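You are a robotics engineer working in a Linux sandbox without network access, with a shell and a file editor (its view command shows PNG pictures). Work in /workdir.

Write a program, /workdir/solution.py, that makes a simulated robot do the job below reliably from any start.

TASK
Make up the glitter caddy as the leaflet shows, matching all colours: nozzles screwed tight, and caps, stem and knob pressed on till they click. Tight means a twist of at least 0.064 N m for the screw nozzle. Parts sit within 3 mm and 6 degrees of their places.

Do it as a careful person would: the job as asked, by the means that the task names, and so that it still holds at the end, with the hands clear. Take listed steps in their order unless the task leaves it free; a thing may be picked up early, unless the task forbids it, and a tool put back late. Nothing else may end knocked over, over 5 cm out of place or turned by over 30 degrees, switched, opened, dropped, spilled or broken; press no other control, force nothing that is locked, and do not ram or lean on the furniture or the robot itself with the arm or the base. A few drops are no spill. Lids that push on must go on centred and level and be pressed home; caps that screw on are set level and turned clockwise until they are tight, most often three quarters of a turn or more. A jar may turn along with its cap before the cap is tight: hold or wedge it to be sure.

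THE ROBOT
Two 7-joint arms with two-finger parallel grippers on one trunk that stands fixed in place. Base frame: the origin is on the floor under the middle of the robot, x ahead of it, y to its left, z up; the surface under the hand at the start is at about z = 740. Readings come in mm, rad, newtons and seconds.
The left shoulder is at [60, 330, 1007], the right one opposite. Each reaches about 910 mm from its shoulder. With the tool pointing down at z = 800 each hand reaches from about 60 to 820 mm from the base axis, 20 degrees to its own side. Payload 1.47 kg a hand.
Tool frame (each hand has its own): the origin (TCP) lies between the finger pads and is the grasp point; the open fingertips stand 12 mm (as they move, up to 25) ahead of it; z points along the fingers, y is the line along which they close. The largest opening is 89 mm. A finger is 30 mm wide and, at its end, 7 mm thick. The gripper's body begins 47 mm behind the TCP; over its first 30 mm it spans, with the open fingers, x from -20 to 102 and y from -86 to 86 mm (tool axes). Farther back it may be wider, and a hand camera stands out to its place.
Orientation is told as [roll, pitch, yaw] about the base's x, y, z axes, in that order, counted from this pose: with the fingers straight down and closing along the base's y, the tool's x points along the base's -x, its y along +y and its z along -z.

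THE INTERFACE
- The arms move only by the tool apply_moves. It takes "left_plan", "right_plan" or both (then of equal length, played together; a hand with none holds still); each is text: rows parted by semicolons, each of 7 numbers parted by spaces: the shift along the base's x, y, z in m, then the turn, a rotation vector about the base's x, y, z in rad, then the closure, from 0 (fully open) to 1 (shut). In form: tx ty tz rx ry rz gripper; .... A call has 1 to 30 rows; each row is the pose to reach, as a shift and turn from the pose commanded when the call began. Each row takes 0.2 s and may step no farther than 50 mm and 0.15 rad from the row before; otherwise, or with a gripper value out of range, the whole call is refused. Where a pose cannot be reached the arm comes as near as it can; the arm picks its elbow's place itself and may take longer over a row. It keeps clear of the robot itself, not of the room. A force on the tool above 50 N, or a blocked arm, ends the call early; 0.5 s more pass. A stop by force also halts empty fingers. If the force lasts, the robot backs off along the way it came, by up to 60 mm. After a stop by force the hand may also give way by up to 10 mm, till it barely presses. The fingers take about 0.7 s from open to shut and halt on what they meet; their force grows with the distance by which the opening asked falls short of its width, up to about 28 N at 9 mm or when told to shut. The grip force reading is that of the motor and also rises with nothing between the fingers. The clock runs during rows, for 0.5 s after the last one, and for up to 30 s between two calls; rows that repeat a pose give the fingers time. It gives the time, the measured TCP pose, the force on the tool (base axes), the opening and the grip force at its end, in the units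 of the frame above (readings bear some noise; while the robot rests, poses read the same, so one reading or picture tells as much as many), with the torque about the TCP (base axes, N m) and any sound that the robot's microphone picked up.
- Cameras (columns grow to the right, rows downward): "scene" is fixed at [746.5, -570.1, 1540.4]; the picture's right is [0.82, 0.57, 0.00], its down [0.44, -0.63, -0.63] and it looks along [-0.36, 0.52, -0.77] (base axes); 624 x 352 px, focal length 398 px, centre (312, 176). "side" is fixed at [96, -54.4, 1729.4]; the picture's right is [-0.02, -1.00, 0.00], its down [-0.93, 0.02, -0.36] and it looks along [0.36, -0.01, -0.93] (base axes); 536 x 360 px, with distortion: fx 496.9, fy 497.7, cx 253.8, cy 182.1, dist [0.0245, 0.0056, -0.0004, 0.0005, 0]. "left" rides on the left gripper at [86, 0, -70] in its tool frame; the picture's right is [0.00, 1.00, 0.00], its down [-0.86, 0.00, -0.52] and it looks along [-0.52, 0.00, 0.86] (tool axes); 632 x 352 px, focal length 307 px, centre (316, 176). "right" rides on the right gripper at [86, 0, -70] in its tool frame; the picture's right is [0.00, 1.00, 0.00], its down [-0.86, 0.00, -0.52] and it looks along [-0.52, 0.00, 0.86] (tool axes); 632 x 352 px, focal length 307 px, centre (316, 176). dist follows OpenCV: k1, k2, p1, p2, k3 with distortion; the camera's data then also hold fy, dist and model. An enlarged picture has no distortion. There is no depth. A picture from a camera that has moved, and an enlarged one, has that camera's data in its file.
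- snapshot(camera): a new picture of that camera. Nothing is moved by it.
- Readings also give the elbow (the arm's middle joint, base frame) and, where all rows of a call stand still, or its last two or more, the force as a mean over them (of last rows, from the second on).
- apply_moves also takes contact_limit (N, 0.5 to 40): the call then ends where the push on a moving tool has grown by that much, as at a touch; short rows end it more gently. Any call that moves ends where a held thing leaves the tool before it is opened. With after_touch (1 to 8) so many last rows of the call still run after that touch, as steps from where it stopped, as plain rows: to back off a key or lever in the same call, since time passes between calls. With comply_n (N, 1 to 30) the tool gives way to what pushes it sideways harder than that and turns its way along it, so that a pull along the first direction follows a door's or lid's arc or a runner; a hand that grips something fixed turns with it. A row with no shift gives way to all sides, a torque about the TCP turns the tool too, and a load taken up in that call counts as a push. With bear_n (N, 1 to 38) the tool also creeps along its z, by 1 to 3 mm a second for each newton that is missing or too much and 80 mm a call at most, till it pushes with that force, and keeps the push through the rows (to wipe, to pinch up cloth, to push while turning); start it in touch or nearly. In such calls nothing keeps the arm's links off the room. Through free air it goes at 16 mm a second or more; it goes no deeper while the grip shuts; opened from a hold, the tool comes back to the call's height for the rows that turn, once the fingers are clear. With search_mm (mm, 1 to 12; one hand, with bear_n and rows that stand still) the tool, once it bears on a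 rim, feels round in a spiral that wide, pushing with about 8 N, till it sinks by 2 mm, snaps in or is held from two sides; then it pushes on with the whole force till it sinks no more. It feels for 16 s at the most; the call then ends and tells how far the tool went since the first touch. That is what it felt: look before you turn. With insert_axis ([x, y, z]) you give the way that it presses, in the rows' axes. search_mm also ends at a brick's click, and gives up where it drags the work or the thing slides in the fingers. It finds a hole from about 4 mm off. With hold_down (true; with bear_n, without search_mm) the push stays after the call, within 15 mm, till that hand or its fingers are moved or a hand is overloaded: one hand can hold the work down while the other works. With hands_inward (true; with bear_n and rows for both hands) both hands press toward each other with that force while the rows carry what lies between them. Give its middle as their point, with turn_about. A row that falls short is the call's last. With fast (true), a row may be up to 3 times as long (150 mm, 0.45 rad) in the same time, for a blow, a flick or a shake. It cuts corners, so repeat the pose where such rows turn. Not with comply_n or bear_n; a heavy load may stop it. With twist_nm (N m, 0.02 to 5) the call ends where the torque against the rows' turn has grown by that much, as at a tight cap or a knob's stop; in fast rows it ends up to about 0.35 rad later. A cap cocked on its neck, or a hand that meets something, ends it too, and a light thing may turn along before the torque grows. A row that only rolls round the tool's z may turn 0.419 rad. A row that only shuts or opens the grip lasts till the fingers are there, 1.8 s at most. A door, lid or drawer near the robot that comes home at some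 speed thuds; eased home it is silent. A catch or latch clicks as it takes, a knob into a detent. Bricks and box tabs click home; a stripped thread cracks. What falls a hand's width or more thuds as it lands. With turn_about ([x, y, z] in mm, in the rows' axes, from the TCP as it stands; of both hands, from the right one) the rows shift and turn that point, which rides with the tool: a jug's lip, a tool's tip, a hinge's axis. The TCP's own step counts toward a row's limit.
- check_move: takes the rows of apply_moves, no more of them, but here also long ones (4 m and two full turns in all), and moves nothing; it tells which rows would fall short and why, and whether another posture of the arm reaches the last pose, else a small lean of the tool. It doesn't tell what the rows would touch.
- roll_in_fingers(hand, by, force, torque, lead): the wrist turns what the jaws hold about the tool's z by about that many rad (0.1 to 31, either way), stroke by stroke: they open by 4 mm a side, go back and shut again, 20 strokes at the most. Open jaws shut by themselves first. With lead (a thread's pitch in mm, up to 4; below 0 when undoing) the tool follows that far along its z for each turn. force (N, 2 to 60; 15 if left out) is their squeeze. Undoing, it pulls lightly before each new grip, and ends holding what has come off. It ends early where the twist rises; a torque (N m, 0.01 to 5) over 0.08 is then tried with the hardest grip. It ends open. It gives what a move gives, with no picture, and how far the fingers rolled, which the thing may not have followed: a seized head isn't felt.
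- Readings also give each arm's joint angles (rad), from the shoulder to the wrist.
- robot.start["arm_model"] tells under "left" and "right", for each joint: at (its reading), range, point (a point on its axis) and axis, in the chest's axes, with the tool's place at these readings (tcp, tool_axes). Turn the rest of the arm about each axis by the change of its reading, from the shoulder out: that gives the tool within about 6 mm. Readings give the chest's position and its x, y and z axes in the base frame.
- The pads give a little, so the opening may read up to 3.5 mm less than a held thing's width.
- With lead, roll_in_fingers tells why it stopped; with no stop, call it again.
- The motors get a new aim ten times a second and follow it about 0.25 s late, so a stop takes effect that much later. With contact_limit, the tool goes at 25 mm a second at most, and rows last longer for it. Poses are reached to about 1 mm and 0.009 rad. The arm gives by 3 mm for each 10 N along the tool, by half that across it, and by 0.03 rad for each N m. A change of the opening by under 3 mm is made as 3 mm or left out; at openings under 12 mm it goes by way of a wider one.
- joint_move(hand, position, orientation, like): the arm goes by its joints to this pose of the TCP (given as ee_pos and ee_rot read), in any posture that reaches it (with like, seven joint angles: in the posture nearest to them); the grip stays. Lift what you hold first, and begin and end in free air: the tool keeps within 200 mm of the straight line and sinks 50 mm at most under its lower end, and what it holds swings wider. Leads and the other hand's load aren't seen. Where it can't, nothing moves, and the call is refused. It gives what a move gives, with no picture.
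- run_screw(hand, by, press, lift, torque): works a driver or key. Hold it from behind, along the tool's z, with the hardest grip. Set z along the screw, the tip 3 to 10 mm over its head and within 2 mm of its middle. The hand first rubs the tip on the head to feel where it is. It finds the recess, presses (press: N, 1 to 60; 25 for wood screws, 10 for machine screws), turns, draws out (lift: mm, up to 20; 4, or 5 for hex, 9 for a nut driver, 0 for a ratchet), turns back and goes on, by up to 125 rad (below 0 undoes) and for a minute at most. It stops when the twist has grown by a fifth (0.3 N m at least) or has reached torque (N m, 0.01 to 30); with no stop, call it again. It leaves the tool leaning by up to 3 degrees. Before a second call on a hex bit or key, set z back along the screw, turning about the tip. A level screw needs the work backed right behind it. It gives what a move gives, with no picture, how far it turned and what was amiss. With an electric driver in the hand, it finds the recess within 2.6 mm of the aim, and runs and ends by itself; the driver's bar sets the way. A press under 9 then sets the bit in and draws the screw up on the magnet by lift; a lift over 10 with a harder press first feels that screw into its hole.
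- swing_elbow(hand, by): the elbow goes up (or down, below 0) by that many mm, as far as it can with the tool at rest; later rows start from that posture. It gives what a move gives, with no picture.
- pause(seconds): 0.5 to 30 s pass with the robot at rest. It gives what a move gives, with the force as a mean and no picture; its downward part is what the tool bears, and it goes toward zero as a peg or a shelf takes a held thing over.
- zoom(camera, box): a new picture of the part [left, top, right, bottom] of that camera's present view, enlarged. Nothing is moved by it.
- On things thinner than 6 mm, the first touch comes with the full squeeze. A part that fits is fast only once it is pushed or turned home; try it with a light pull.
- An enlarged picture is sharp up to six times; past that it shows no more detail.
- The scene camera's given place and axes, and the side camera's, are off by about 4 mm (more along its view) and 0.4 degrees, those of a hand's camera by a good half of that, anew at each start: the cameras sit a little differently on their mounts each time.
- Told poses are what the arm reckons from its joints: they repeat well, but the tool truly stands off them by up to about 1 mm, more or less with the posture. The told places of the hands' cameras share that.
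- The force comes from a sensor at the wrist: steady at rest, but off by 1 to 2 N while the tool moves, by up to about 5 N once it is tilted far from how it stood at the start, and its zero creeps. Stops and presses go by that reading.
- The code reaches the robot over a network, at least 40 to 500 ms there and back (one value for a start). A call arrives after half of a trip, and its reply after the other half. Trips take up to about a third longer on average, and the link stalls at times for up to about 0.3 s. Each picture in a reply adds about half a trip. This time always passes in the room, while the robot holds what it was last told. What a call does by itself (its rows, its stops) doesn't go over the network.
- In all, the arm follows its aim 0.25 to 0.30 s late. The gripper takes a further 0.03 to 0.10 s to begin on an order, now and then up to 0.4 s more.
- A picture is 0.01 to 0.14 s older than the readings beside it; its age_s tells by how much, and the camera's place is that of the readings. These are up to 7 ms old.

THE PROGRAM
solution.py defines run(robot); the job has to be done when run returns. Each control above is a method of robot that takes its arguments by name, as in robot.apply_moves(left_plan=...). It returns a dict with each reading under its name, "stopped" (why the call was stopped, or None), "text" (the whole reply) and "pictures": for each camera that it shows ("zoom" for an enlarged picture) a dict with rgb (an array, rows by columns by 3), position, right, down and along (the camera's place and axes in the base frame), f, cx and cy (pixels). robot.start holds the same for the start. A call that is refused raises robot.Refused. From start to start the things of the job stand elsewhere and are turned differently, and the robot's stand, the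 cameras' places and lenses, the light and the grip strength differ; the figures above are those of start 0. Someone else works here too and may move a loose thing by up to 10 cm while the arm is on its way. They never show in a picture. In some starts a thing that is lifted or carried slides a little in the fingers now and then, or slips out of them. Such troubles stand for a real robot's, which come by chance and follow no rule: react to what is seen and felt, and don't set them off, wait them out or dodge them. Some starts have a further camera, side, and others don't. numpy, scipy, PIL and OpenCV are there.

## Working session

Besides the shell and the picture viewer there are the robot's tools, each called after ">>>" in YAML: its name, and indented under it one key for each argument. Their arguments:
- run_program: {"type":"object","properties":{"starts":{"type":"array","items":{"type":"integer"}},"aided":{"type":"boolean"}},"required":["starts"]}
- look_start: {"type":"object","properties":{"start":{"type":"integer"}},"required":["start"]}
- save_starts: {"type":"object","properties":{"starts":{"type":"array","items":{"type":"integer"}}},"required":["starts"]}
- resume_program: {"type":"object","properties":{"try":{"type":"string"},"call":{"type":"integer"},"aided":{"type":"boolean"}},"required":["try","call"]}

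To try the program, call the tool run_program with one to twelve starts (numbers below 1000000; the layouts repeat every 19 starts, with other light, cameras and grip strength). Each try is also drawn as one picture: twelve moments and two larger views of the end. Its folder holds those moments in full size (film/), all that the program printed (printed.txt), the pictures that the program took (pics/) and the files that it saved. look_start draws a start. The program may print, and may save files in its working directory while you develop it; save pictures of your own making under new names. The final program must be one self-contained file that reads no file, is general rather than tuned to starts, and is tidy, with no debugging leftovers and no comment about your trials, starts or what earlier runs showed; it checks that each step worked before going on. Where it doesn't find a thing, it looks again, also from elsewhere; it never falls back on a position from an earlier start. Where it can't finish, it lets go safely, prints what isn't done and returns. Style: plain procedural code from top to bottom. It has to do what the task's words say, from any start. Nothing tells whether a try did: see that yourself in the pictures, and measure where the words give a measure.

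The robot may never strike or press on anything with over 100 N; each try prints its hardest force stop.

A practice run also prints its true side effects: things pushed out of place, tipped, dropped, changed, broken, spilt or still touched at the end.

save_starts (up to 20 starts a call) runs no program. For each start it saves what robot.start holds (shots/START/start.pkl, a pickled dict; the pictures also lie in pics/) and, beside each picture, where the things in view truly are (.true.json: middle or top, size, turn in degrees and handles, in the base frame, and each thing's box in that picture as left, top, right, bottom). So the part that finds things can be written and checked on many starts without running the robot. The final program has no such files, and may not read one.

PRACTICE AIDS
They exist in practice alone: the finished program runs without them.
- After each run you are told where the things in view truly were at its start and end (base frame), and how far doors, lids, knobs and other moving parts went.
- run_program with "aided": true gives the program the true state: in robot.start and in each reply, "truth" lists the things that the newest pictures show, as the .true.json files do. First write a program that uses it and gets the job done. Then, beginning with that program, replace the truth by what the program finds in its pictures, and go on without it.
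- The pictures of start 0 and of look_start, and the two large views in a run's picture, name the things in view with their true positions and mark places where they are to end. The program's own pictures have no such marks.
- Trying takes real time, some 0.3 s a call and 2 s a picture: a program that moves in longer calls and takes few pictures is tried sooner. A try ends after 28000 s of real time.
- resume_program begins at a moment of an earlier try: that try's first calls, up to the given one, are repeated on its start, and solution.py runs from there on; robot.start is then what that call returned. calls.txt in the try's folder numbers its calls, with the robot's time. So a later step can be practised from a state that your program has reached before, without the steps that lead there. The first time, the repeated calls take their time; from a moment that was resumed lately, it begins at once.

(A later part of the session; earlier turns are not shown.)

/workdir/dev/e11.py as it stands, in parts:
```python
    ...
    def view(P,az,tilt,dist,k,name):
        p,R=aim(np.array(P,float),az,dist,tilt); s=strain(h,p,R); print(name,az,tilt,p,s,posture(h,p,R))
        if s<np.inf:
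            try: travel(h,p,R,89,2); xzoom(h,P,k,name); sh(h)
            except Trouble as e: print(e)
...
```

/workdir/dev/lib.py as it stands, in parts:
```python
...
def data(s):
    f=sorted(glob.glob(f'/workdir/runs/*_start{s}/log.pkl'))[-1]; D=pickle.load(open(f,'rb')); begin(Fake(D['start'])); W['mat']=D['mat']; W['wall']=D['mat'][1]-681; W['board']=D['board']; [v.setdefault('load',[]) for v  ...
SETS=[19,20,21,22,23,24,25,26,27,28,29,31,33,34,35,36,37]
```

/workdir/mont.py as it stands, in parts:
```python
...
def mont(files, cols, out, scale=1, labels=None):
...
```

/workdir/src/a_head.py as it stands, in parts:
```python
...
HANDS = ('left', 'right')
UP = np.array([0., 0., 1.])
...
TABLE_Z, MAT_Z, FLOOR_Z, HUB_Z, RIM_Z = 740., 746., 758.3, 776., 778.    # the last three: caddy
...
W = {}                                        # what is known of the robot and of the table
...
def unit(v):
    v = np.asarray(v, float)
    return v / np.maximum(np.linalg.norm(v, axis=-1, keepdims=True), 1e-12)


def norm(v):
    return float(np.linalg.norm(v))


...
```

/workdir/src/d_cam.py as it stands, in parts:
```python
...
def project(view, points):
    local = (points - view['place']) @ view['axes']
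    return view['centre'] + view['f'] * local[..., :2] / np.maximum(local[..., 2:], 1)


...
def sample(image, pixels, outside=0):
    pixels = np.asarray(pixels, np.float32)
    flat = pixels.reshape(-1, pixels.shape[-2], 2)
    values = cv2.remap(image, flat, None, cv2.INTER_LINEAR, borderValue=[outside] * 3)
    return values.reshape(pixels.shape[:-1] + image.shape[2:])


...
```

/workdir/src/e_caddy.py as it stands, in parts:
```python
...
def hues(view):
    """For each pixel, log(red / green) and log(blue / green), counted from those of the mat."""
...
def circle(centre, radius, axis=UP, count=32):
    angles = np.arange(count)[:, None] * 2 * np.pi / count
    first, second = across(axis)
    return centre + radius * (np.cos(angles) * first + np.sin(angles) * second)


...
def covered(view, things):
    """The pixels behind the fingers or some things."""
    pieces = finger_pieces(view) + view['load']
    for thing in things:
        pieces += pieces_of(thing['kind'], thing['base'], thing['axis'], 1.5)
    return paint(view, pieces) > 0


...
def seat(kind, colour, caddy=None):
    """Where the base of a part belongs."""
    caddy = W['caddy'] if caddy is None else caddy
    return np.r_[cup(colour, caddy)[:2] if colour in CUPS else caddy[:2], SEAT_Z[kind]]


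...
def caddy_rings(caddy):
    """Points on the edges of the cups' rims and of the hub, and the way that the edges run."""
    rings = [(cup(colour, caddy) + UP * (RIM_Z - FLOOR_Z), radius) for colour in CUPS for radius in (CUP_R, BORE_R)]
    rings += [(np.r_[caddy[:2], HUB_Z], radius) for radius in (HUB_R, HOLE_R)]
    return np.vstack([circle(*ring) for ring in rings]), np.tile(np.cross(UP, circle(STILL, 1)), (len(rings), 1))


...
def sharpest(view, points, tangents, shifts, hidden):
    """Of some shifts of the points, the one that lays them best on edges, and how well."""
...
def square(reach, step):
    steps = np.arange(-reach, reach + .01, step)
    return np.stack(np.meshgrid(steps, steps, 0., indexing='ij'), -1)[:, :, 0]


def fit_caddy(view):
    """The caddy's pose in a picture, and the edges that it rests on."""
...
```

```bash
cd /workdir && cat src/c_move.py src/d_cam.py
```

```text
# ---------------------------------------------------------------- moving

def call(control, **arguments):
    try:
        reply = getattr(W['robot'], control)(**arguments)
    except W['robot'].Refused as refusal:
        raise Trouble(f'{control} was refused: {refusal}')
    if 'left_ee_pos' in reply:
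        W['now'] = reply
    W['clicks'] += any(sound in str(reply.get('heard')) for sound in ('snap', 'click'))
    return reply


def reading(hand, name):
    return np.array(W['now'][f'{hand}_{name}'], float)


def pose(hand):
    return reading(hand, 'ee_pos'), Rotation.from_euler('xyz', reading(hand, 'ee_rot')).as_matrix() * [-1, 1, -1]


def plan_text(rows):
    return '; '.join(' '.join(f'{v:.5f}' for v in (*np.divide(shift, 1000), *w, np.clip(1 - opening / 89, 0, 1)))
                     for shift, w, opening in rows)


def play(hand, rows, **options):
    """One call with rows of (shift, turn, opening); gives the reason of a stop, or None."""
    W['opening'][hand] = rows[-1][2]
    return call('apply_moves', **{hand + '_plan': plan_text(rows)}, **options)['stopped']


def set_fingers(hand, opening):
    play(hand, [(STILL, STILL, opening)])
    return float(reading(hand, 'width'))


def nudge(hand, shift, step=45., **options):
    """A straight shift from the commanded pose."""
    count = int(np.clip(np.ceil(norm(shift) / step), 1, 30))
    return play(hand, [(shift * k / count, STILL, W['opening'][hand]) for k in range(1, count + 1)], **options)


def follow(hand, poses, settle=0, opening=None):
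    """Go straight from pose to pose; then move the fingers, if an opening is given."""
    here, Q = pose(hand)
    rows, last = [], np.zeros(6)
    for p, R in poses:
        goal = np.r_[p - here, rotvec(R @ Q.T)]
        count = int(max(norm((goal - last)[:3]) / 48, norm((goal - last)[3:]) / .145)) + 1
        rows += [(row[:3], row[3:], W['opening'][hand]) for row in np.linspace(last, goal, count + 1)[1:]]
        last = goal
    if opening is not None:
        rows.append((last[:3], last[3:], opening))
    stopped = play(hand, rows + rows[-1:] * settle)
    if stopped:
        raise Trouble(stopped)


def home_in(hand, p, R):
    """Go straight to a pose nearby and take out what the arm lags by."""
    for _ in range(2):
        if norm(pose(hand)[0] - p) > .3 or norm(rotvec(pose(hand)[1] @ R.T)) > .006:
            follow(hand, [(p, R)], 1)


def load(hand, p, R):
    """Balls that fill what a hand holds, with the hand at a pose."""
    part = W['held'][hand]
    return balls_of(part['kind'], p + R @ part['base'], R @ part['axis']) if part else np.empty((0, 4))


def extremes(hand, p, R):
    balls = load(hand, p, R)
    return np.vstack([hand_corners(p, R, W['opening'][hand]), balls[:, :3] - balls[:, 3:] * UP])


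def way_up(hand, p, R, floor):
    """Poses that lead from p to where the hand and its load are above a height; far out, drawn inward."""
    rise = max(floor - extremes(hand, p, R)[:, 2].min(), 0)
    for inward in (0, 20, 40, 70):
        top = p + UP * rise - inward * heading(outward(hand, p))
        if posture(hand, top, R) is not None and norm(top - 247 * R[:, 2] - shoulder(hand)) < 695:
            break
    return [(p + UP * min(rise, 70), R)] * (inward > 0) + [(top, R)]


def swing_clear(hand, q0, q1):
    """Whether turning the joints evenly keeps the arm off the things, the leaflet and the wall."""
    for q in np.linspace(q0, q1, 17)[1:-1]:
        p, R, points, _ = forward(hand, q)
        corners = extremes(hand, p, R)
        if (corners[:, 2].min() < TRAVEL_Z or board_gap(corners).min() < 15
                or min(corners[:, 1].min(), points[3:, 1].min() - 103) < W['wall'] + 15):
            return False
    return True


def line_clear(hand, p, R, q):
    """Whether a pose is near enough, and the way to it free enough, to go there straight."""
    here, Q = pose(hand)
    w, balls = rotvec(R @ Q.T), obstacles()
    if norm(p - here) > 220 or norm(w) > 1.7 or np.abs(q - reading(hand, 'joint angles'))[[2, 6]].max() > .9:
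        return False
    for s in np.linspace(0, 1, 10)[1:-1]:
        at, turned = here + s * (p - here), turn(s * w) @ Q
        if (min(clearance(at, turned, W['opening'][hand], balls), gap(load(hand, at, turned), balls)) < 8
                or extremes(hand, at, turned)[:, 2].min() < MAT_Z + 15):
            return False
    return True


def by_joints(hand, p, R, q):
    orientation = Rotation.from_matrix(R * [-1, 1, -1]).as_euler('xyz')
    reply = call('joint_move', hand=hand, position=p.tolist(), orientation=orientation.tolist(), like=q.tolist())
    if reply['stopped']:
        raise Trouble(reply['stopped'])


def go(hand, p, R, opening=None, settle=0):
    """Go to a pose: straight if it is near, else up, over by the joints and down."""
    q = posture(hand, p, R)
    if q is None:
        raise Trouble('a pose is out of reach')
    if opening is not None and abs(opening - W['opening'][hand]) < 1:
        opening = None
    if opening is None and line_clear(hand, p, R, q):
        return follow(hand, [(p, R)], settle)
    for floor in TRAVEL_Z + np.array([10, 40, 80, 130]):
        rising, sinking = way_up(hand, *pose(hand), floor), way_up(hand, p, R, floor)[::-1]
        if opening is not None or norm(rising[-1][0] - pose(hand)[0]) > 3:
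            follow(hand, rising, 0, opening)
        opening, q = None, posture(hand, *sinking[0])
        if q is not None and swing_clear(hand, reading(hand, 'joint angles'), q):
            by_joints(hand, *sinking[0], q)
            if settle or norm(sinking[0][0] - p) > 1:
                follow(hand, sinking[1:] + [(p, R)], settle)
            return
    raise Trouble('there is no free way to a pose')


def park(hand):
    if not W['parked'][hand]:
        go(hand, berth(hand), frame(0))
        W['parked'][hand] = True


def travel(hand, p, R, opening=None, settle=0):
    """Go to a pose, with the other arm out of the way."""
    park(HANDS[hand == 'left'])
    W['parked'][hand] = False
    go(hand, p, R, opening, settle)
    if norm(pose(hand)[0] - p) > 8 or norm(rotvec(pose(hand)[1] @ R.T)) > .06:
        raise Trouble('the arm fell short')


def begin(robot):
    arms = {hand: {key: np.array(value, float) for key, value in robot.start['arm_model'][hand].items()}
            for hand in HANDS}
    W.clear()
    W.update(robot=robot, now=robot.start, arms=arms, chest=np.array(robot.start['chest position'], float),
             wall=-480., clicks=0, things=[], fitted={}, tint={}, opening=dict.fromkeys(HANDS, 89.),
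             held=dict.fromkeys(HANDS), parked=dict.fromkeys(HANDS, False),
             mount={hand: np.zeros(7) for hand in HANDS})


# ---------------------------------------------------------------- cameras

def camera(picture, hand=None):
    """A picture with its camera's place, its axes as columns and its lens, as they are told."""
    axes = Rotation.from_matrix(np.column_stack([picture[key] for key in ('right', 'down', 'along')])).as_matrix()
    return dict(rgb=picture['rgb'], hand=hand, place=np.array(picture['position'], float), axes=axes,
                f=float(picture['f']), centre=np.array([picture['cx'], picture['cy']]) - .5)


def corrected(view, mount):
    """The same with the camera shifted, turned and scaled on its mount."""
    return dict(view, place=view['place'] + view['axes'] @ mount[:3], axes=view['axes'] @ turn(mount[3:6]),
                f=view['f'] * (1 + mount[6]))


def project(view, points):
    local = (points - view['place']) @ view['axes']
    return view['centre'] + view['f'] * local[..., :2] / np.maximum(local[..., 2:], 1)


def ray(view, pixels):
    flat = (np.asarray(pixels, float) - view['centre']) / view['f']
    return flat @ view['axes'][:, :2].T + view['axes'][:, 2]


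def at_height(view, pixels, z):
    rays = ray(view, pixels)
    return view['place'] + rays * (z - view['place'][2]) / np.minimum(rays[..., 2:], -1e-3)


def sample(image, pixels, outside=0):
    pixels = np.asarray(pixels, np.float32)
    flat = pixels.reshape(-1, pixels.shape[-2], 2)
    values = cv2.remap(image, flat, None, cv2.INTER_LINEAR, borderValue=[outside] * 3)
    return values.reshape(pixels.shape[:-1] + image.shape[2:])


def log_rgb(view, blur):
    return np.log(cv2.GaussianBlur(view['rgb'].astype(np.float32), (0, 0), blur) + 4)


def find_mat(views):
    """The middle of the mat: its border parts a redder inside from the yellower wood."""
    xs, ys = np.arange(50, 950, 2.), np.arange(-650, 750, 2.)
    plane = np.stack([*np.meshgrid(xs, ys, indexing='ij'), np.full((len(xs), len(ys)), MAT_Z - 1)], -1)
    score = np.zeros(plane.shape[:2])
    for view in views:
        redness = sample(log_rgb(view, .8) @ np.float32([1, -2, 1]), project(view, plane), np.nan)
        for axis in (0, 1):
            step = np.nan_to_num(np.roll(redness, 2, axis) - np.roll(redness, -2, axis))
            step = np.clip(step, -.12, .12) * (np.abs(step) < .4)
            length, half = int(MAT_HALF[1 - axis]), int(MAT_HALF[axis] / 2)
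            step = cv2.blur(step, (1, length) if axis else (length, 1), borderType=cv2.BORDER_CONSTANT) * length
            score += np.roll(step, -half, axis) - np.roll(step, half, axis)
    score[:100], score[-100:], score[:, :180], score[:, -180:] = 0, 0, 0, 0
    best = np.unravel_index(score.argmax(), score.shape)
    return np.r_[plane[best][:2], MAT_Z], score[best]


def board_axes(yaw):
    """Along the leaflet's foot, up its face, and out of its face."""
    slope = heading(yaw) * np.sin(np.radians(BOARD_LEAN)) + UP * np.cos(np.radians(BOARD_LEAN))
    return np.column_stack([heading(yaw - 90), slope, np.cross(heading(yaw - 90), slope)])


def find_board(views):
    """The leaflet behind the mat: its border parts white paper from the wood."""
    border = [(x, 0, 0, 1) for x in np.linspace(-195, 195, 40)]
    border += [(side * BOARD_HALF, y, -side, 0) for side in (-1, 1) for y in np.linspace(10, 200, 20)]
    border = np.array(border)
    feet = np.stack(np.meshgrid(np.arange(180, 250, 2.), np.arange(-120, 121, 4.), TABLE_Z + 2 - MAT_Z), -1)
    feet = W['mat'] + feet.reshape(-1, 1, 3)
    whiteness = [log_rgb(view, .7) @ np.float32([-1, 0, 1]) for view in views]
    found = []
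    for yaw in np.arange(-10, 10.1, 1):
        axes, score = board_axes(yaw), 0
        for view, white in zip(views, whiteness):
            inner, outer = (sample(white, project(view, feet + (border[:, :2] + k * border[:, 2:]) @ axes.T[:2]), np.nan)
                            for k in (3, -3))
            score += np.clip(np.nan_to_num(inner - outer), -.3, .3).sum(1)
        found.append((score.max(), feet[score.argmax(), 0], axes))
    return max(found, key=lambda item: item[0])[1:]


def picture_of(hand, point, zoom):
    """An enlarged picture round a point, by a hand's camera."""
    p, R = pose(hand)
    local = R.T @ (point - p) - LENS
    half = np.array([316., 176.])
    middle = half + 307 * np.array([local[1], local @ np.cross(SIGHT, [0, 1, 0])]) / max(local @ SIGHT, 1)
    middle = np.clip(middle, half / zoom, 2 * half - half / zoom)
    box = np.r_[middle - half / zoom, middle + half / zoom].tolist()
    view = camera(call('zoom', camera=hand, box=box)['pictures']['zoom'], hand)
    part = W['held'][hand]
    view.update(tool=(p, R), opening=float(reading(hand, 'width')),
                load=pieces_of(part['kind'], p + R @ part['base'], R @ part['axis'], 4) if part else [])
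    return corrected(view, W['mount'][hand])


def viewpoints(point, distance, hands, azimuths, tilts, but=()):
    """Poses from which a point can be seen, the best first; the earlier tilts are preferred."""
    balls, found = obstacles(but), []
    for hand in hands:
        here = az_tilt(pose(hand)[1])[0]
        for rank, tilt in enumerate(tilts):
            for az in azimuths:
                p, R = aim(point, az, distance, tilt)
                if clearance(p, R, 89, balls) > 12:
                    cost = strain(hand, p, R) + .3 * rank + abs(wrap(az - here)) / 900 + .25 * W['parked'][hand]
                    found += [(cost, hand, p, R)] * int(cost < np.inf)
    return [item[1:] for item in sorted(found, key=lambda item: item[0])]
```

```bash
cd /workdir && cat src/e_caddy.py dev/lib.py dev/t5.py dev/e14.py
```

```text
# ---------------------------------------------------------------- colours and outlines

def pixel_grid(view):
    return np.stack(np.meshgrid(*map(np.arange, view['rgb'].shape[1::-1])), -1)


def on_mat(points, margin=0.):
    return (np.abs(points[..., :2] - W['mat'][:2]) < MAT_HALF + margin).all(-1)


def hues(view):
    """For each pixel, log(red / green) and log(blue / green), counted from those of the mat."""
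    logs = log_rgb(view, 1.)
    ratios = logs[..., ::2] - logs[..., 1:2]
    if view['hand'] not in W['tint']:
        W['tint'][view['hand']] = np.median(ratios[on_mat(at_height(view, pixel_grid(view), MAT_Z))], axis=0)
    return ratios - W['tint'][view['hand']]


def likeness(view):
    """For each colour, a picture that runs from -1 (surely not it) to 1; 'any' stands for all of them."""
    if 'likeness' in view:
        return view['likeness']
    a, b = cv2.split(hues(view))
    a = np.where(view['rgb'][..., 0] > 244, np.maximum(a, -.1 - .45 * b), a)
    pale = .83 * b - .55 * a
    around = cv2.medianBlur(np.clip(pale[::4, ::4] * 400 + 100, 0, 255).astype(np.uint8), 41)
    around = (cv2.resize(around, pale.shape[::-1]).astype(np.float32) - 100) / 400
    pale -= np.clip(around + .09, .15, .23)
    some = np.max([.95 * a + .3 * b - .15, .3 * a + .95 * b - .14, -.93 * a - .37 * b - .18, -b - .3, pale], axis=0)
    hue, depth = np.degrees(np.arctan2(b - .19, a + .23)), np.hypot(b - .19, a + .23)
    maps = {'any': some / .05, 'white': np.minimum(pale / .04, (.2 - depth) / .04)}
    for colour, (middle, spread, least, most) in HUES.items():
        maps[colour] = np.min([some / .05, (spread - np.abs(wrap(hue - middle))) / 5,
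                               (depth - least) / .06, (most - depth) / .06], axis=0)
    maps['wood'] = np.minimum((-a - b - .07) / .03, -some / .05)
    view['likeness'] = {name: np.clip(values, -1, 1).astype(np.float32) for name, values in maps.items()}
    return view['likeness']


def circle(centre, radius, axis=UP, count=32):
    angles = np.arange(count)[:, None] * 2 * np.pi / count
    first, second = across(axis)
    return centre + radius * (np.cos(angles) * first + np.sin(angles) * second)


def pieces_of(kind, base, axis, grown=0.):
    """Sets of points whose convex hulls make up a part."""
    shape = SHAPES[kind]
    rings = base + shape[:, :1, None] * axis + (shape[:, 1:, None] + grown) * circle(STILL, 1, axis)
    rings[0] -= grown * axis
    rings[-1] += grown * axis
    steps = np.flatnonzero(np.diff(shape[:, 0]) == 0) + 1
    return [piece.reshape(-1, 3) for piece in np.split(rings, steps)]


def paint(view, pieces, window=None):
    """The share of each pixel that some convex bodies cover."""
    left, top, right, bottom = window or (0, 0, *view['rgb'].shape[1::-1])
    canvas = np.zeros((bottom - top, right - left), np.uint8)
    for points in pieces:
        pixels = np.clip(project(view, points) - (left, top), -2000, 2000)
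        cv2.fillConvexPoly(canvas, cv2.convexHull((pixels * 16).round().astype(np.int32)), 255, cv2.LINE_AA, 4)
    return canvas.astype(np.float32) / 255


def finger_pieces(view):
    p, R = view['tool']
    corners = hand_corners(p, R, view['opening']).reshape(2, -1, 8, 3)[:, :3].reshape(-1, 8, 3)
    return [box + 2 * unit(box - box.mean(0)) for box in corners]


def covered(view, things):
    """The pixels behind the fingers or some things."""
    pieces = finger_pieces(view) + view['load']
    for thing in things:
        pieces += pieces_of(thing['kind'], thing['base'], thing['axis'], 1.5)
    return paint(view, pieces) > 0


# ---------------------------------------------------------------- the caddy

def cup(colour, caddy=None):
    """The middle of a cup's floor; the caddy is given by x, y and the bearing of its red cup."""
    x, y, yaw = W['caddy'] if caddy is None else caddy
    return np.array([x, y, FLOOR_Z]) + RING_R * heading(yaw + 60 * CUPS.index(colour))


def seat(kind, colour, caddy=None):
    """Where the base of a part belongs."""
    caddy = W['caddy'] if caddy is None else caddy
    return np.r_[cup(colour, caddy)[:2] if colour in CUPS else caddy[:2], SEAT_Z[kind]]


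def put_caddy(caddy):
    W['caddy'] = np.array(caddy, float)
    for thing in W['fitted'].values():
        thing['base'] = np.r_[seat(thing['kind'], thing['colour'])[:2], thing['base'][2]]


def rough_caddy(view):
    """The caddy's pose that best explains the coloured rings in a picture, and how well (up to 1)."""
    plane = at_height(view, (316, 176), RIM_Z) + square(220, 2)
    radii = np.hypot(*np.mgrid[-18:19:2, -18:19:2])
    ring = ((radii > BORE_R) & (radii < CUP_R)).astype(np.float32)
    fills = {colour: cv2.filter2D(sample(np.maximum(likeness(view)[colour], 0), project(view, plane)), -1, ring / ring.sum())
             for colour in CUPS if colour != 'white'}
    found = []
    for yaw in range(0, 360, 3):
        score = sum(np.roll(fill, -(cup(colour, (0, 0, yaw))[:2] / 2).round().astype(int), (0, 1))
                    for colour, fill in fills.items()) / len(fills)
        found.append((score.max(), (*plane[np.unravel_index(score.argmax(), score.shape)][:2], yaw)))
    return max(found)[::-1]


def caddy_rings(caddy):
    """Points on the edges of the cups' rims and of the hub, and the way that the edges run."""
    rings = [(cup(colour, caddy) + UP * (RIM_Z - FLOOR_Z), radius) for colour in CUPS for radius in (CUP_R, BORE_R)]
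    rings += [(np.r_[caddy[:2], HUB_Z], radius) for radius in (HUB_R, HOLE_R)]
    return np.vstack([circle(*ring) for ring in rings]), np.tile(np.cross(UP, circle(STILL, 1)), (len(rings), 1))


def edges_near(view, points, tangents, reach, hidden):
    """The edges next to some points in a picture: where they are, their normals and their weights."""
    pixels = project(view, points)
    along = unit(project(view, points + .1 * tangents) - pixels)
    normals, steps = along[:, ::-1] * [1, -1], np.arange(-reach, reach + .1, .5)
    lines = pixels[:, None] + normals[:, None] * steps[:, None]
    image = np.sqrt(view['rgb'] / np.float32(255))
    profiles = sum(sample(image, lines + k * along[:, None]) for k in (-1, 0, 1)) / 3
    slopes = np.linalg.norm(gaussian_filter1d(profiles, 1.5, axis=1, order=1, mode='nearest'), axis=2)
    peak = np.argmax((slopes * np.exp(-.5 * (steps / reach) ** 2))[:, 1:-1], axis=1) + 1
    before, top, after = (slopes[np.arange(len(peak)), peak + k] for k in (-1, 0, 1))
    offsets = steps[peak] + np.clip((before - after) / np.minimum(before - 2 * top + after, -1e-9), -2, 2) / 4
    free = sample(hidden.astype(np.float32), lines + along[:, None], 1).max(1) == 0
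    return pixels + normals * offsets[:, None], normals, np.minimum(top / .012, 1) * free


def misfit(view, points, edges):
    found, normals, weights = edges
    return ((project(view, points) - found) * normals).sum(1) * weights


def sharpest(view, points, tangents, shifts, hidden):
    """Of some shifts of the points, the one that lays them best on edges, and how well."""
    pixels = project(view, points + shifts[:, None])
    normals = unit(project(view, points + .1 * tangents) - project(view, points))[:, ::-1] * [1, -1]
    image = cv2.GaussianBlur(np.sqrt(view['rgb'] / np.float32(255)), (0, 0), 1)
    slopes = np.linalg.norm(sample(image, pixels + normals) - sample(image, pixels - normals), axis=2)
    scores = (np.minimum(slopes, .06) * (sample(hidden.astype(np.float32), pixels, 1) == 0)).mean(1)
    return scores.max(), shifts[scores.argmax()]


def square(reach, step):
    steps = np.arange(-reach, reach + .01, step)
    return np.stack(np.meshgrid(steps, steps, 0., indexing='ij'), -1)[:, :, 0]


def fit_caddy(view):
    """The caddy's pose in a picture, and the edges that it rests on."""
    caddy, score = rough_caddy(view)
    if score < .4:
        raise Trouble('the caddy is not in the picture')
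    scale, lift = view['f'] / norm(np.r_[caddy[:2], RIM_Z] - view['place']), 0.
    hidden = covered(view, [dict(thing, base=seat(*key, caddy)) for key, thing in W['fitted'].items()])
    tries = [(*sharpest(view, *caddy_rings((*caddy[:2], yaw)), square(7, 1).reshape(-1, 3), hidden), yaw)
             for yaw in caddy[2] + np.arange(-5, 6)]
    _, shift, yaw = max(tries, key=lambda item: item[0])
    caddy = np.r_[caddy[:2] + shift[:2], yaw]
    for reach in (1.8, 1.5, 1.3, 1.3):
        points, tangents = caddy_rings(caddy)
        edges = edges_near(view, points + lift * UP, tangents, reach * scale, hidden)
        fit = least_squares(lambda x: misfit(view, caddy_rings(x[:3])[0] + x[3] * UP, edges),
                            np.r_[caddy, lift], loss='cauchy', f_scale=.2 * reach * scale)
        caddy, lift = fit.x[:3], fit.x[3]
    strong = edges[2] > .3
    view['agree'] = (np.abs(fit.fun[strong]) < .3 * scale).mean(), strong.sum(), score; view['fit']=caddy,lift,edges
    if strong.sum() < 80 or (np.abs(fit.fun[strong]) < .3 * scale).mean() < .55:
        raise Trouble('the caddy cannot be made out')
    return caddy, edges


def solve_mount(views):
    """How a camera sits on its hand, from pictures of the caddy; also how far they then disagree."""
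    fits = [fit_caddy(view) for view in views]

    def residuals(x):
        points, slack = caddy_rings(x[7:10])[0], x[10:].reshape(-1, 3)
        seen = [misfit(corrected(view, x[:7]), points + off, fit[1]) for view, fit, off in zip(views, fits, slack)]
        return np.concatenate(seen + [x[:3] / 2, x[3:6] / .004, x[6:7] / .01, slack.ravel() / .4])

    x = least_squares(residuals, np.r_[np.zeros(7), fits[0][0], np.zeros(3 * len(views))], x_scale='jac').x
    return x[:7], x[7:10], x[10:].reshape(-1, 3)

import glob,sys,pickle,json,numpy as np
sys.path.insert(0,'/workdir'); from mont import mont
np.set_printoptions(precision=2,suppress=True,linewidth=220)
for f in sorted(glob.glob('/workdir/src/*.py')): exec(compile(open(f).read(),f,'exec'))
def start_of(s): return pickle.load(open(f'/workdir/shots/{s}/start.pkl','rb'))
def truth_of(s):
    out={}
    for f in glob.glob(f'/workdir/shots/{s}/pics/*.true.json'):
        for t in json.load(open(f))['things']: out[(t['name'],tuple(t['centre']))]=t
    return list(out.values())
class Fake:
    Refused=RuntimeError
    def __init__(s,st): s.start=st
def data(s):
    f=sorted(glob.glob(f'/workdir/runs/*_start{s}/log.pkl'))[-1]; D=pickle.load(open(f,'rb')); begin(Fake(D['start'])); W['mat']=D['mat']; W['wall']=D['mat'][1]-681; W['board']=D['board']; [v.setdefault('load',[]) for v in D['log']]; return D
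SETS=[19,20,21,22,23,24,25,26,27,28,29,31,33,34,35,36,37]
exec(open('/workdir/dev/lib.py').read())
import time
M={}; allv=[]
for s in SETS:
    D=data(s); cad=[t for t in D['start']['truth'] if 'caddy' in t['name']][0]
    for h in HANDS:
        V=[v for v in D['log'] if v['name']=='cal' and v['hand']==h]
        if len(V)<4: continue
        hues(V[1]); t=time.time(); m,c,sl=solve_mount(V); M[s,h]=m; allv+=[(v['agree'][0],s,v) for v in V]
        if np.min([v['agree'][0] for v in V])<.8 or np.abs(sl).max()>.5: print(s,h[0],m[:3],np.degrees(m[3:6]),'%.1f%%'%(m[6]*100),'err',c[:2]-cad['centre'][:2],'slack',np.abs(sl).max(0),'agree',np.array([v['agree'][0] for v in V]))
pickle.dump(M,open('dev/mounts.pkl','wb'))
def dots(v,uv,k=1.5,col=(0,255,0),im=None):
    im=cv2.resize(v['rgb'][...,::-1],None,fx=k,fy=k,interpolation=cv2.INTER_CUBIC) if im is None else im
    for u,w in (uv+.5)*k-.5: cv2.circle(im,(int(u*16),int(w*16)),14,col,-1,cv2.LINE_AA,4)
    return im
allv.sort(key=lambda x:x[0])
mont([dots(v,project(v,caddy_rings(v['fit'][0])[0]+v['fit'][1]*UP),1.8)[:,250:900] for a,s,v in allv[:6]],3,'v/a.png',1,['%d %.2f'%(s,a) for a,s,v in allv[:6]])
import pickle
LOG=[]
def shot(name,point,distance,zoom,hands,azs,tilts):
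    for hand,p,R in viewpoints(point,distance,hands,azs,tilts)[:3]:
        try:
            travel(hand,p,R,89,2); v=picture_of(hand,point,zoom); v.update(name=name,point=point,truth=W['now'].get('truth'),q=reading(hand,'joint angles')); LOG.append(v); return
        except Trouble as e: print(name,hand,np.round(az_tilt(R)),np.round(p),str(e)[:100]); W['bad']='blocked' in str(e)
    print('no view',name)
    if W.get('bad'): raise SystemExit
def run(robot):
    try: run2(robot)
    except SystemExit: pass
    pickle.dump(dict(log=LOG,mat=W['mat'],board=W['board'],start={k:v for k,v in robot.start.items() if k!='pictures'}),open('log.pkl','wb'))
    print(W['now']['time_s'],max(abs(v['q'][2]) for v in LOG))
def run2(robot):
    begin(robot); V=[camera(robot.start['pictures'][k]) for k in ('left','right','scene')]
    W['mat']=find_mat(V)[0]; W['wall']=W['mat'][1]-681; W['board']=find_board(V)
    for k,y in enumerate((270,0,-270)):
        for x in (-165,0,165)[::(-1)**k]:
            shot('tile',W['mat']+[x,y,0],430,2,HANDS,(0,180),(31,20,10,0,-10))
    C=np.r_[[t for t in robot.start['truth'] if 'caddy' in t['name']][0]['centre'][:2],778]
    for hand in HANDS[::-1]:
        out=outward(hand,C)
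        for az,d in ((-120,220),(-60,380),(0,220),(60,380),(120,220)):
            shot('cal',C,d,d/150,[hand],out+az+np.array([0,-15,15]),(31,15,0,-15))
```

```bash
cd /workdir && cat > dev/t7.py <<'E'
exec(open('/workdir/dev/lib.py').read())
import time
def dots(v,uv,k=1.5,col=(0,255,0),im=None):
    im=cv2.resize(v['rgb'][...,::-1],None,fx=k,fy=k,interpolation=cv2.INTER_CUBIC) if im is None else im
    for u,w in (uv+.5)*k-.5: cv2.circle(im,(int(u*16),int(w*16)),14,col,-1,cv2.LINE_AA,4)
    return im
bad=[]
for s in SETS:
    D=data(s); cad=[t for t in D['start']['truth'] if 'caddy' in t['name']][0]
    for h in HANDS:
        V=[v for v in D['log'] if v['name']=='cal' and v['hand']==h]
        if len(V)<4: continue
        hues(V[1])
        for i,v in enumerate(V):
            try: fit_caddy(v)
            except Trouble as e: print(s,h,i,e,v.get('agree')); bad.append((s,v))
mont([dots(v,project(v,caddy_rings(v['fit'][0])[0]+v['fit'][1]*UP),1.8)[:,250:900] for s,v in bad[:6]],3,'v/a.png',1,['%d'%(s) for s,v in bad[:6]])
E
time python dev/t7.py
```

```text
24 left 0 the caddy cannot be made out (np.float64(0.31519274376417233), np.int64(441), np.float32(0.50099933))
24 left 2 the caddy cannot be made out (np.float64(0.32045454545454544), np.int64(440), np.float32(0.50265807))
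24 left 4 the caddy cannot be made out (np.float64(0.26410835214446954), np.int64(443), np.float32(0.5296878))
real	0m43.103s
user	0m41.563s
sys	0m2.134s
```

View /workdir/v/a.png

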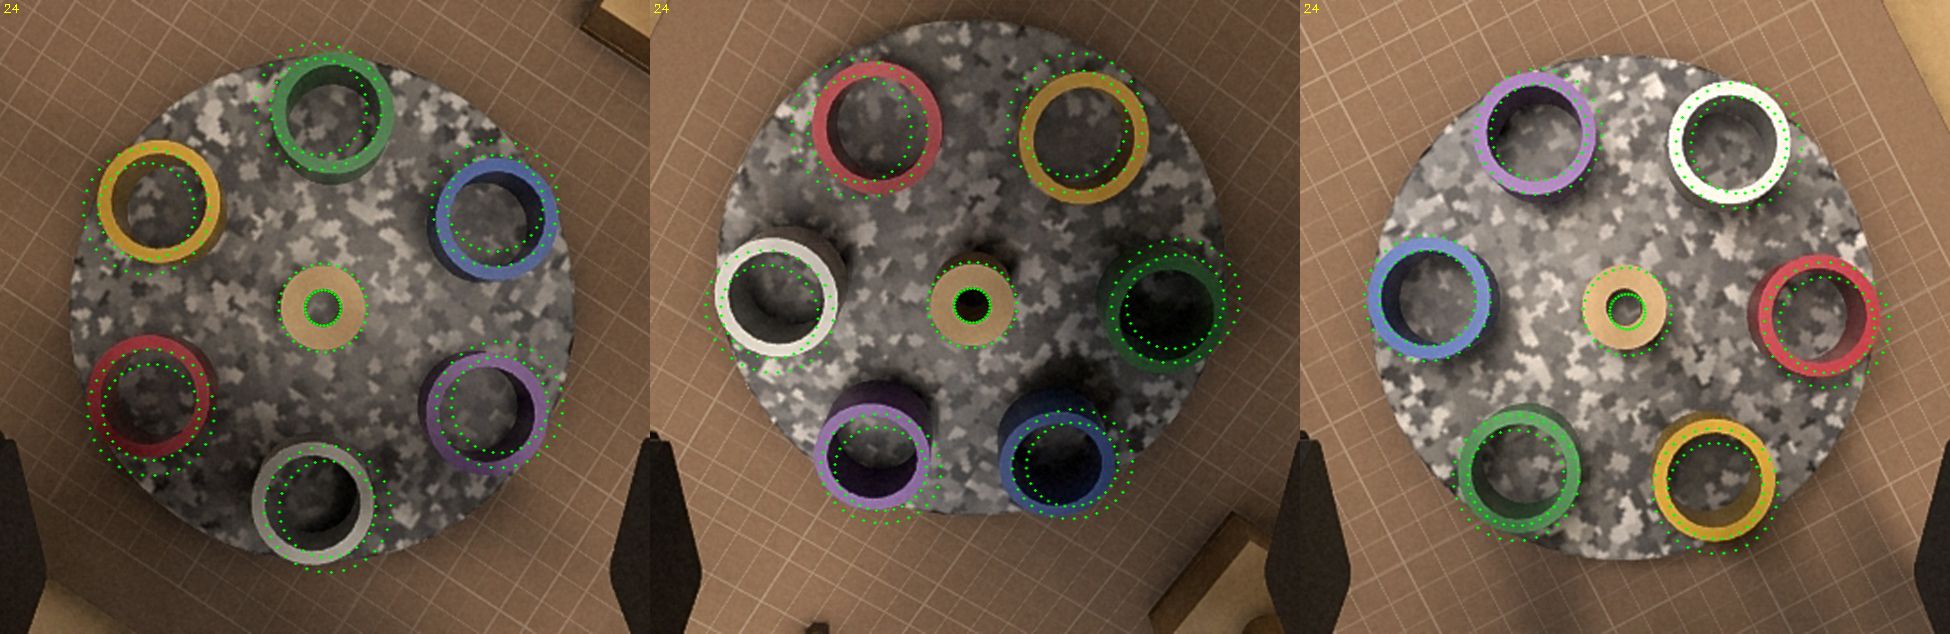

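```bash
cd /workdir && python - <<'E'
s=open('src/e_caddy.py').read()
old=s[s.index("def sharpest"):s.index("def square")]
new='''def sharpest(view, points, tangents, shifts, hidden):
    """Of some shifts of the points, the one that lays them best on edges, and how well."""
    pixels = project(view, points + shifts[:, None])
    normals = unit(project(view, points + .1 * tangents) - project(view, points))[:, ::-1] * [1, -1]
    image = cv2.GaussianBlur(np.sqrt(view['rgb'] / np.float32(255)), (0, 0), 1)
    slopes = np.linalg.norm(sample(image, pixels + normals) - sample(image, pixels - normals), axis=2)
    scores = (np.minimum(slopes, .15) * (sample(hidden.astype(np.float32), pixels, 1) == 0)).mean(1)
    return scores.max(), shifts[scores.argmax()]


'''
s=s.replace(old,new)
old=s[s.index("    scale, lift = view['f']"):s.index("    for reach in (1.8")]
new='''    sight = view['place'] - np.r_[caddy[:2], RIM_Z]
    scale = view['f'] / norm(sight)
    hidden = covered(view, [dict(thing, base=seat(*key, caddy)) for key, thing in W['fitted'].items()])
    shifts = np.vstack([square(6, 1).reshape(-1, 3) + nearer * sight for nearer in np.arange(-.04, .05, .02)])
    tries = [(*sharpest(view, *(a[::3] for a in caddy_rings((*caddy[:2], yaw))), shifts, hidden), yaw)
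             for yaw in caddy[2] + np.arange(-5, 6)]
    _, shift, yaw = max(tries, key=lambda item: item[0])
    caddy, lift = np.r_[caddy[:2] + shift[:2], yaw], shift[2]
'''
s=s.replace(old,new)
open('src/e_caddy.py','w').write(s)
E
time python dev/t5.py
```

```text
21 r [ 1.01 -1.79  3.23] [-0.07 -0.21 -0.02] 0.1% err [ 0.63 -0.55] slack [0.36 0.63 0.27] agree [0.81 0.83 0.87 0.81 0.83]
23 r [ 0.61 -1.87 -5.01] [ 0.09 -0.08 -0.  ] -0.1% err [-0.38  0.22] slack [0.36 0.13 0.58] agree [0.86 0.83 0.89 0.82 0.86]
34 r [-1.07  0.67 -2.81] [-0.02  0.    0.2 ] 0.0% err [ 0.95 -0.62] slack [0.35 0.64 0.5 ] agree [0.93 0.93 0.93 0.93 0.94]
37 r [ 3.72  2.45 -4.53] [ 0.   -0.02 -0.13] -0.3% err [-0.96 -0.34] slack [0.55 0.63 0.33] agree [0.96 0.95 0.94 0.93 0.93]
real	1m2.645s
user	0m57.596s
sys	0m3.960s
```

```bash
cd /workdir && cat mont.py dev/t6.py && cat > dev/t8.py <<'E'
exec(open('/workdir/dev/lib.py').read())
s=int(sys.argv[1]); D=data(s)
V=[v for v in D['log'] if v['name']=='tile']
mont([v['rgb'][...,::-1] for v in V],3,'v/a.png',1,[v['hand'] for v in V])
for t in V[4]['truth']: print(t)
E
python dev/t8.py 27
```

```text
import sys, cv2, numpy as np
def mont(files, cols, out, scale=1, labels=None):
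    ims=[cv2.imread(f) if isinstance(f,str) else f for f in files]
    if scale!=1: ims=[cv2.resize(i,None,fx=scale,fy=scale,interpolation=cv2.INTER_CUBIC if scale>1 else cv2.INTER_AREA) for i in ims]
    h=max(i.shape[0] for i in ims); w=max(i.shape[1] for i in ims)
    rows=(len(ims)+cols-1)//cols
    M=np.zeros((rows*h,cols*w,3),np.uint8)
    for k,i in enumerate(ims):
        i=i.copy()
        lab=labels[k] if labels else (files[k][-28:] if isinstance(files[k],str) else str(k))
        cv2.putText(i,lab,(3,12),0,0.4,(0,255,255),1)
        M[k//cols*h:k//cols*h+i.shape[0],k%cols*w:k%cols*w+i.shape[1]]=i
    cv2.imwrite(out,M)
if __name__=='__main__':
    mont(sys.argv[4:],int(sys.argv[2]),sys.argv[1],float(sys.argv[3]))
exec(open('/workdir/dev/lib.py').read())
COL=dict(red=(0,0,255),pink=(200,150,255),purple=(255,0,160),blue=(255,90,0),green=(0,200,0),yellow=(0,230,255),white=(255,255,255),wood=(20,50,80))
def classes(v):
    m=likeness(v); im=np.zeros_like(v['rgb']); im[m['any']>0]=(110,110,110)
    for k,c in COL.items(): im[m[k]>0]=c
    return im
if __name__=='__main__':
  ims=[]
  for s,i in ((27,1),(27,2),(37,3),(36,2),(37,7),(25,1)):
    D=data(s); v=D['log'][i]; [hues(x) for x in D['log'] if x['name']=='cal']; ims+=[v['rgb'][...,::-1],classes(v)]
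  mont(ims,4,'v/a.png',.78)
{'name': 'cup caddy', 'centre': [492.0, 27.0, 762.0], 'size': [156.0, 156.0, 32.0], 'yaw': 100.0, 'tilt': 0, 'foot_top_z': [746.0, 778.0]}
{'name': 'glitter bottle', 'centre': [607.0, 290.0, 777.0], 'size': [25.0, 25.0, 63.0], 'yaw': 154.0, 'tilt': 0, 'foot_top_z': [746.0, 809.0]}
{'name': 'glitter bottle', 'centre': [573.0, 220.0, 777.0], 'size': [25.0, 25.0, 63.0], 'yaw': 151.0, 'tilt': 0, 'foot_top_z': [746.0, 809.0]}
{'name': 'glitter bottle', 'centre': [424.0, -325.0, 752.0], 'size': [25.0, 25.0, 63.0], 'yaw': 2.0, 'tilt': 90, 'foot_top_z': [738.0, 767.0]}
{'name': 'glitter bottle', 'centre': [638.0, 150.0, 759.0], 'size': [25.0, 25.0, 63.0], 'yaw': 99.0, 'tilt': 76, 'foot_top_z': [735.0, 784.0]}
{'name': 'glitter bottle', 'centre': [547.0, 322.0, 777.0], 'size': [25.0, 25.0, 63.0], 'yaw': -48.0, 'tilt': 0, 'foot_top_z': [746.0, 809.0]}
{'name': 'glitter bottle', 'centre': [388.0, -211.0, 777.0], 'size': [25.0, 25.0, 63.0], 'yaw': 15.0, 'tilt': 0, 'foot_top_z': [746.0, 809.0]}
{'name': 'screw nozzle', 'centre': [369.0, 215.0, 756.0], 'size': [19.0, 19.0, 31.0], 'yaw': 63.0, 'tilt': 90, 'foot_top_z': [744.0, 767.0]}
{'name': 'nozzle cap', 'centre': [576.0, -264.0, 753.0], 'size': [15.0, 15.0, 21.0], 'yaw': 50.0, 'tilt': 90, 'foot_top_z': [743.0, 763.0]}
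{'name': 'screw nozzle', 'centre': [493.0, -253.0, 756.0], 'size': [19.0, 19.0, 31.0], 'yaw': 16.0, 'tilt': 90, 'foot_top_z': [744.0, 767.0]}
{'name': 'nozzle cap', 'centre': [480.0, 183.0, 753.0], 'size': [15.0, 15.0, 21.0], 'yaw': 41.0, 'tilt': 90, 'foot_top_z': [743.0, 763.0]}
{'name': 'screw nozzle', 'centre': [315.0, 278.0, 756.0], 'size': [19.0, 19.0, 31.0], 'yaw': -42.0, 'tilt': 90, 'foot_top_z': [744.0, 767.0]}
{'name': 'nozzle cap', 'centre': [353.0, -48.0, 753.0], 'size': [15.0, 15.0, 21.0], 'yaw': -1.0, 'tilt': 90, 'foot_top_z': [743.0, 763.0]}
{'name': 'screw nozzle', 'centre': [508.0, -173.0, 756.0], 'size': [19.0, 19.0, 31.0], 'yaw': -99.0, 'tilt': 90, 'foot_top_z': [744.0, 767.0]}
{'name': 'nozzle cap', 'centre': [349.0, 393.0, 747.0], 'size': [15.0, 15.0, 21.0], 'yaw': 146.0, 'tilt': 118, 'foot_top_z': [733.0, 760.0]}
{'name': 'screw nozzle', 'centre': [633.0, -256.0, 750.0], 'size': [19.0, 19.0, 31.0], 'yaw': 80.0, 'tilt': 90, 'foot_top_z': [740.0, 759.0]}
```

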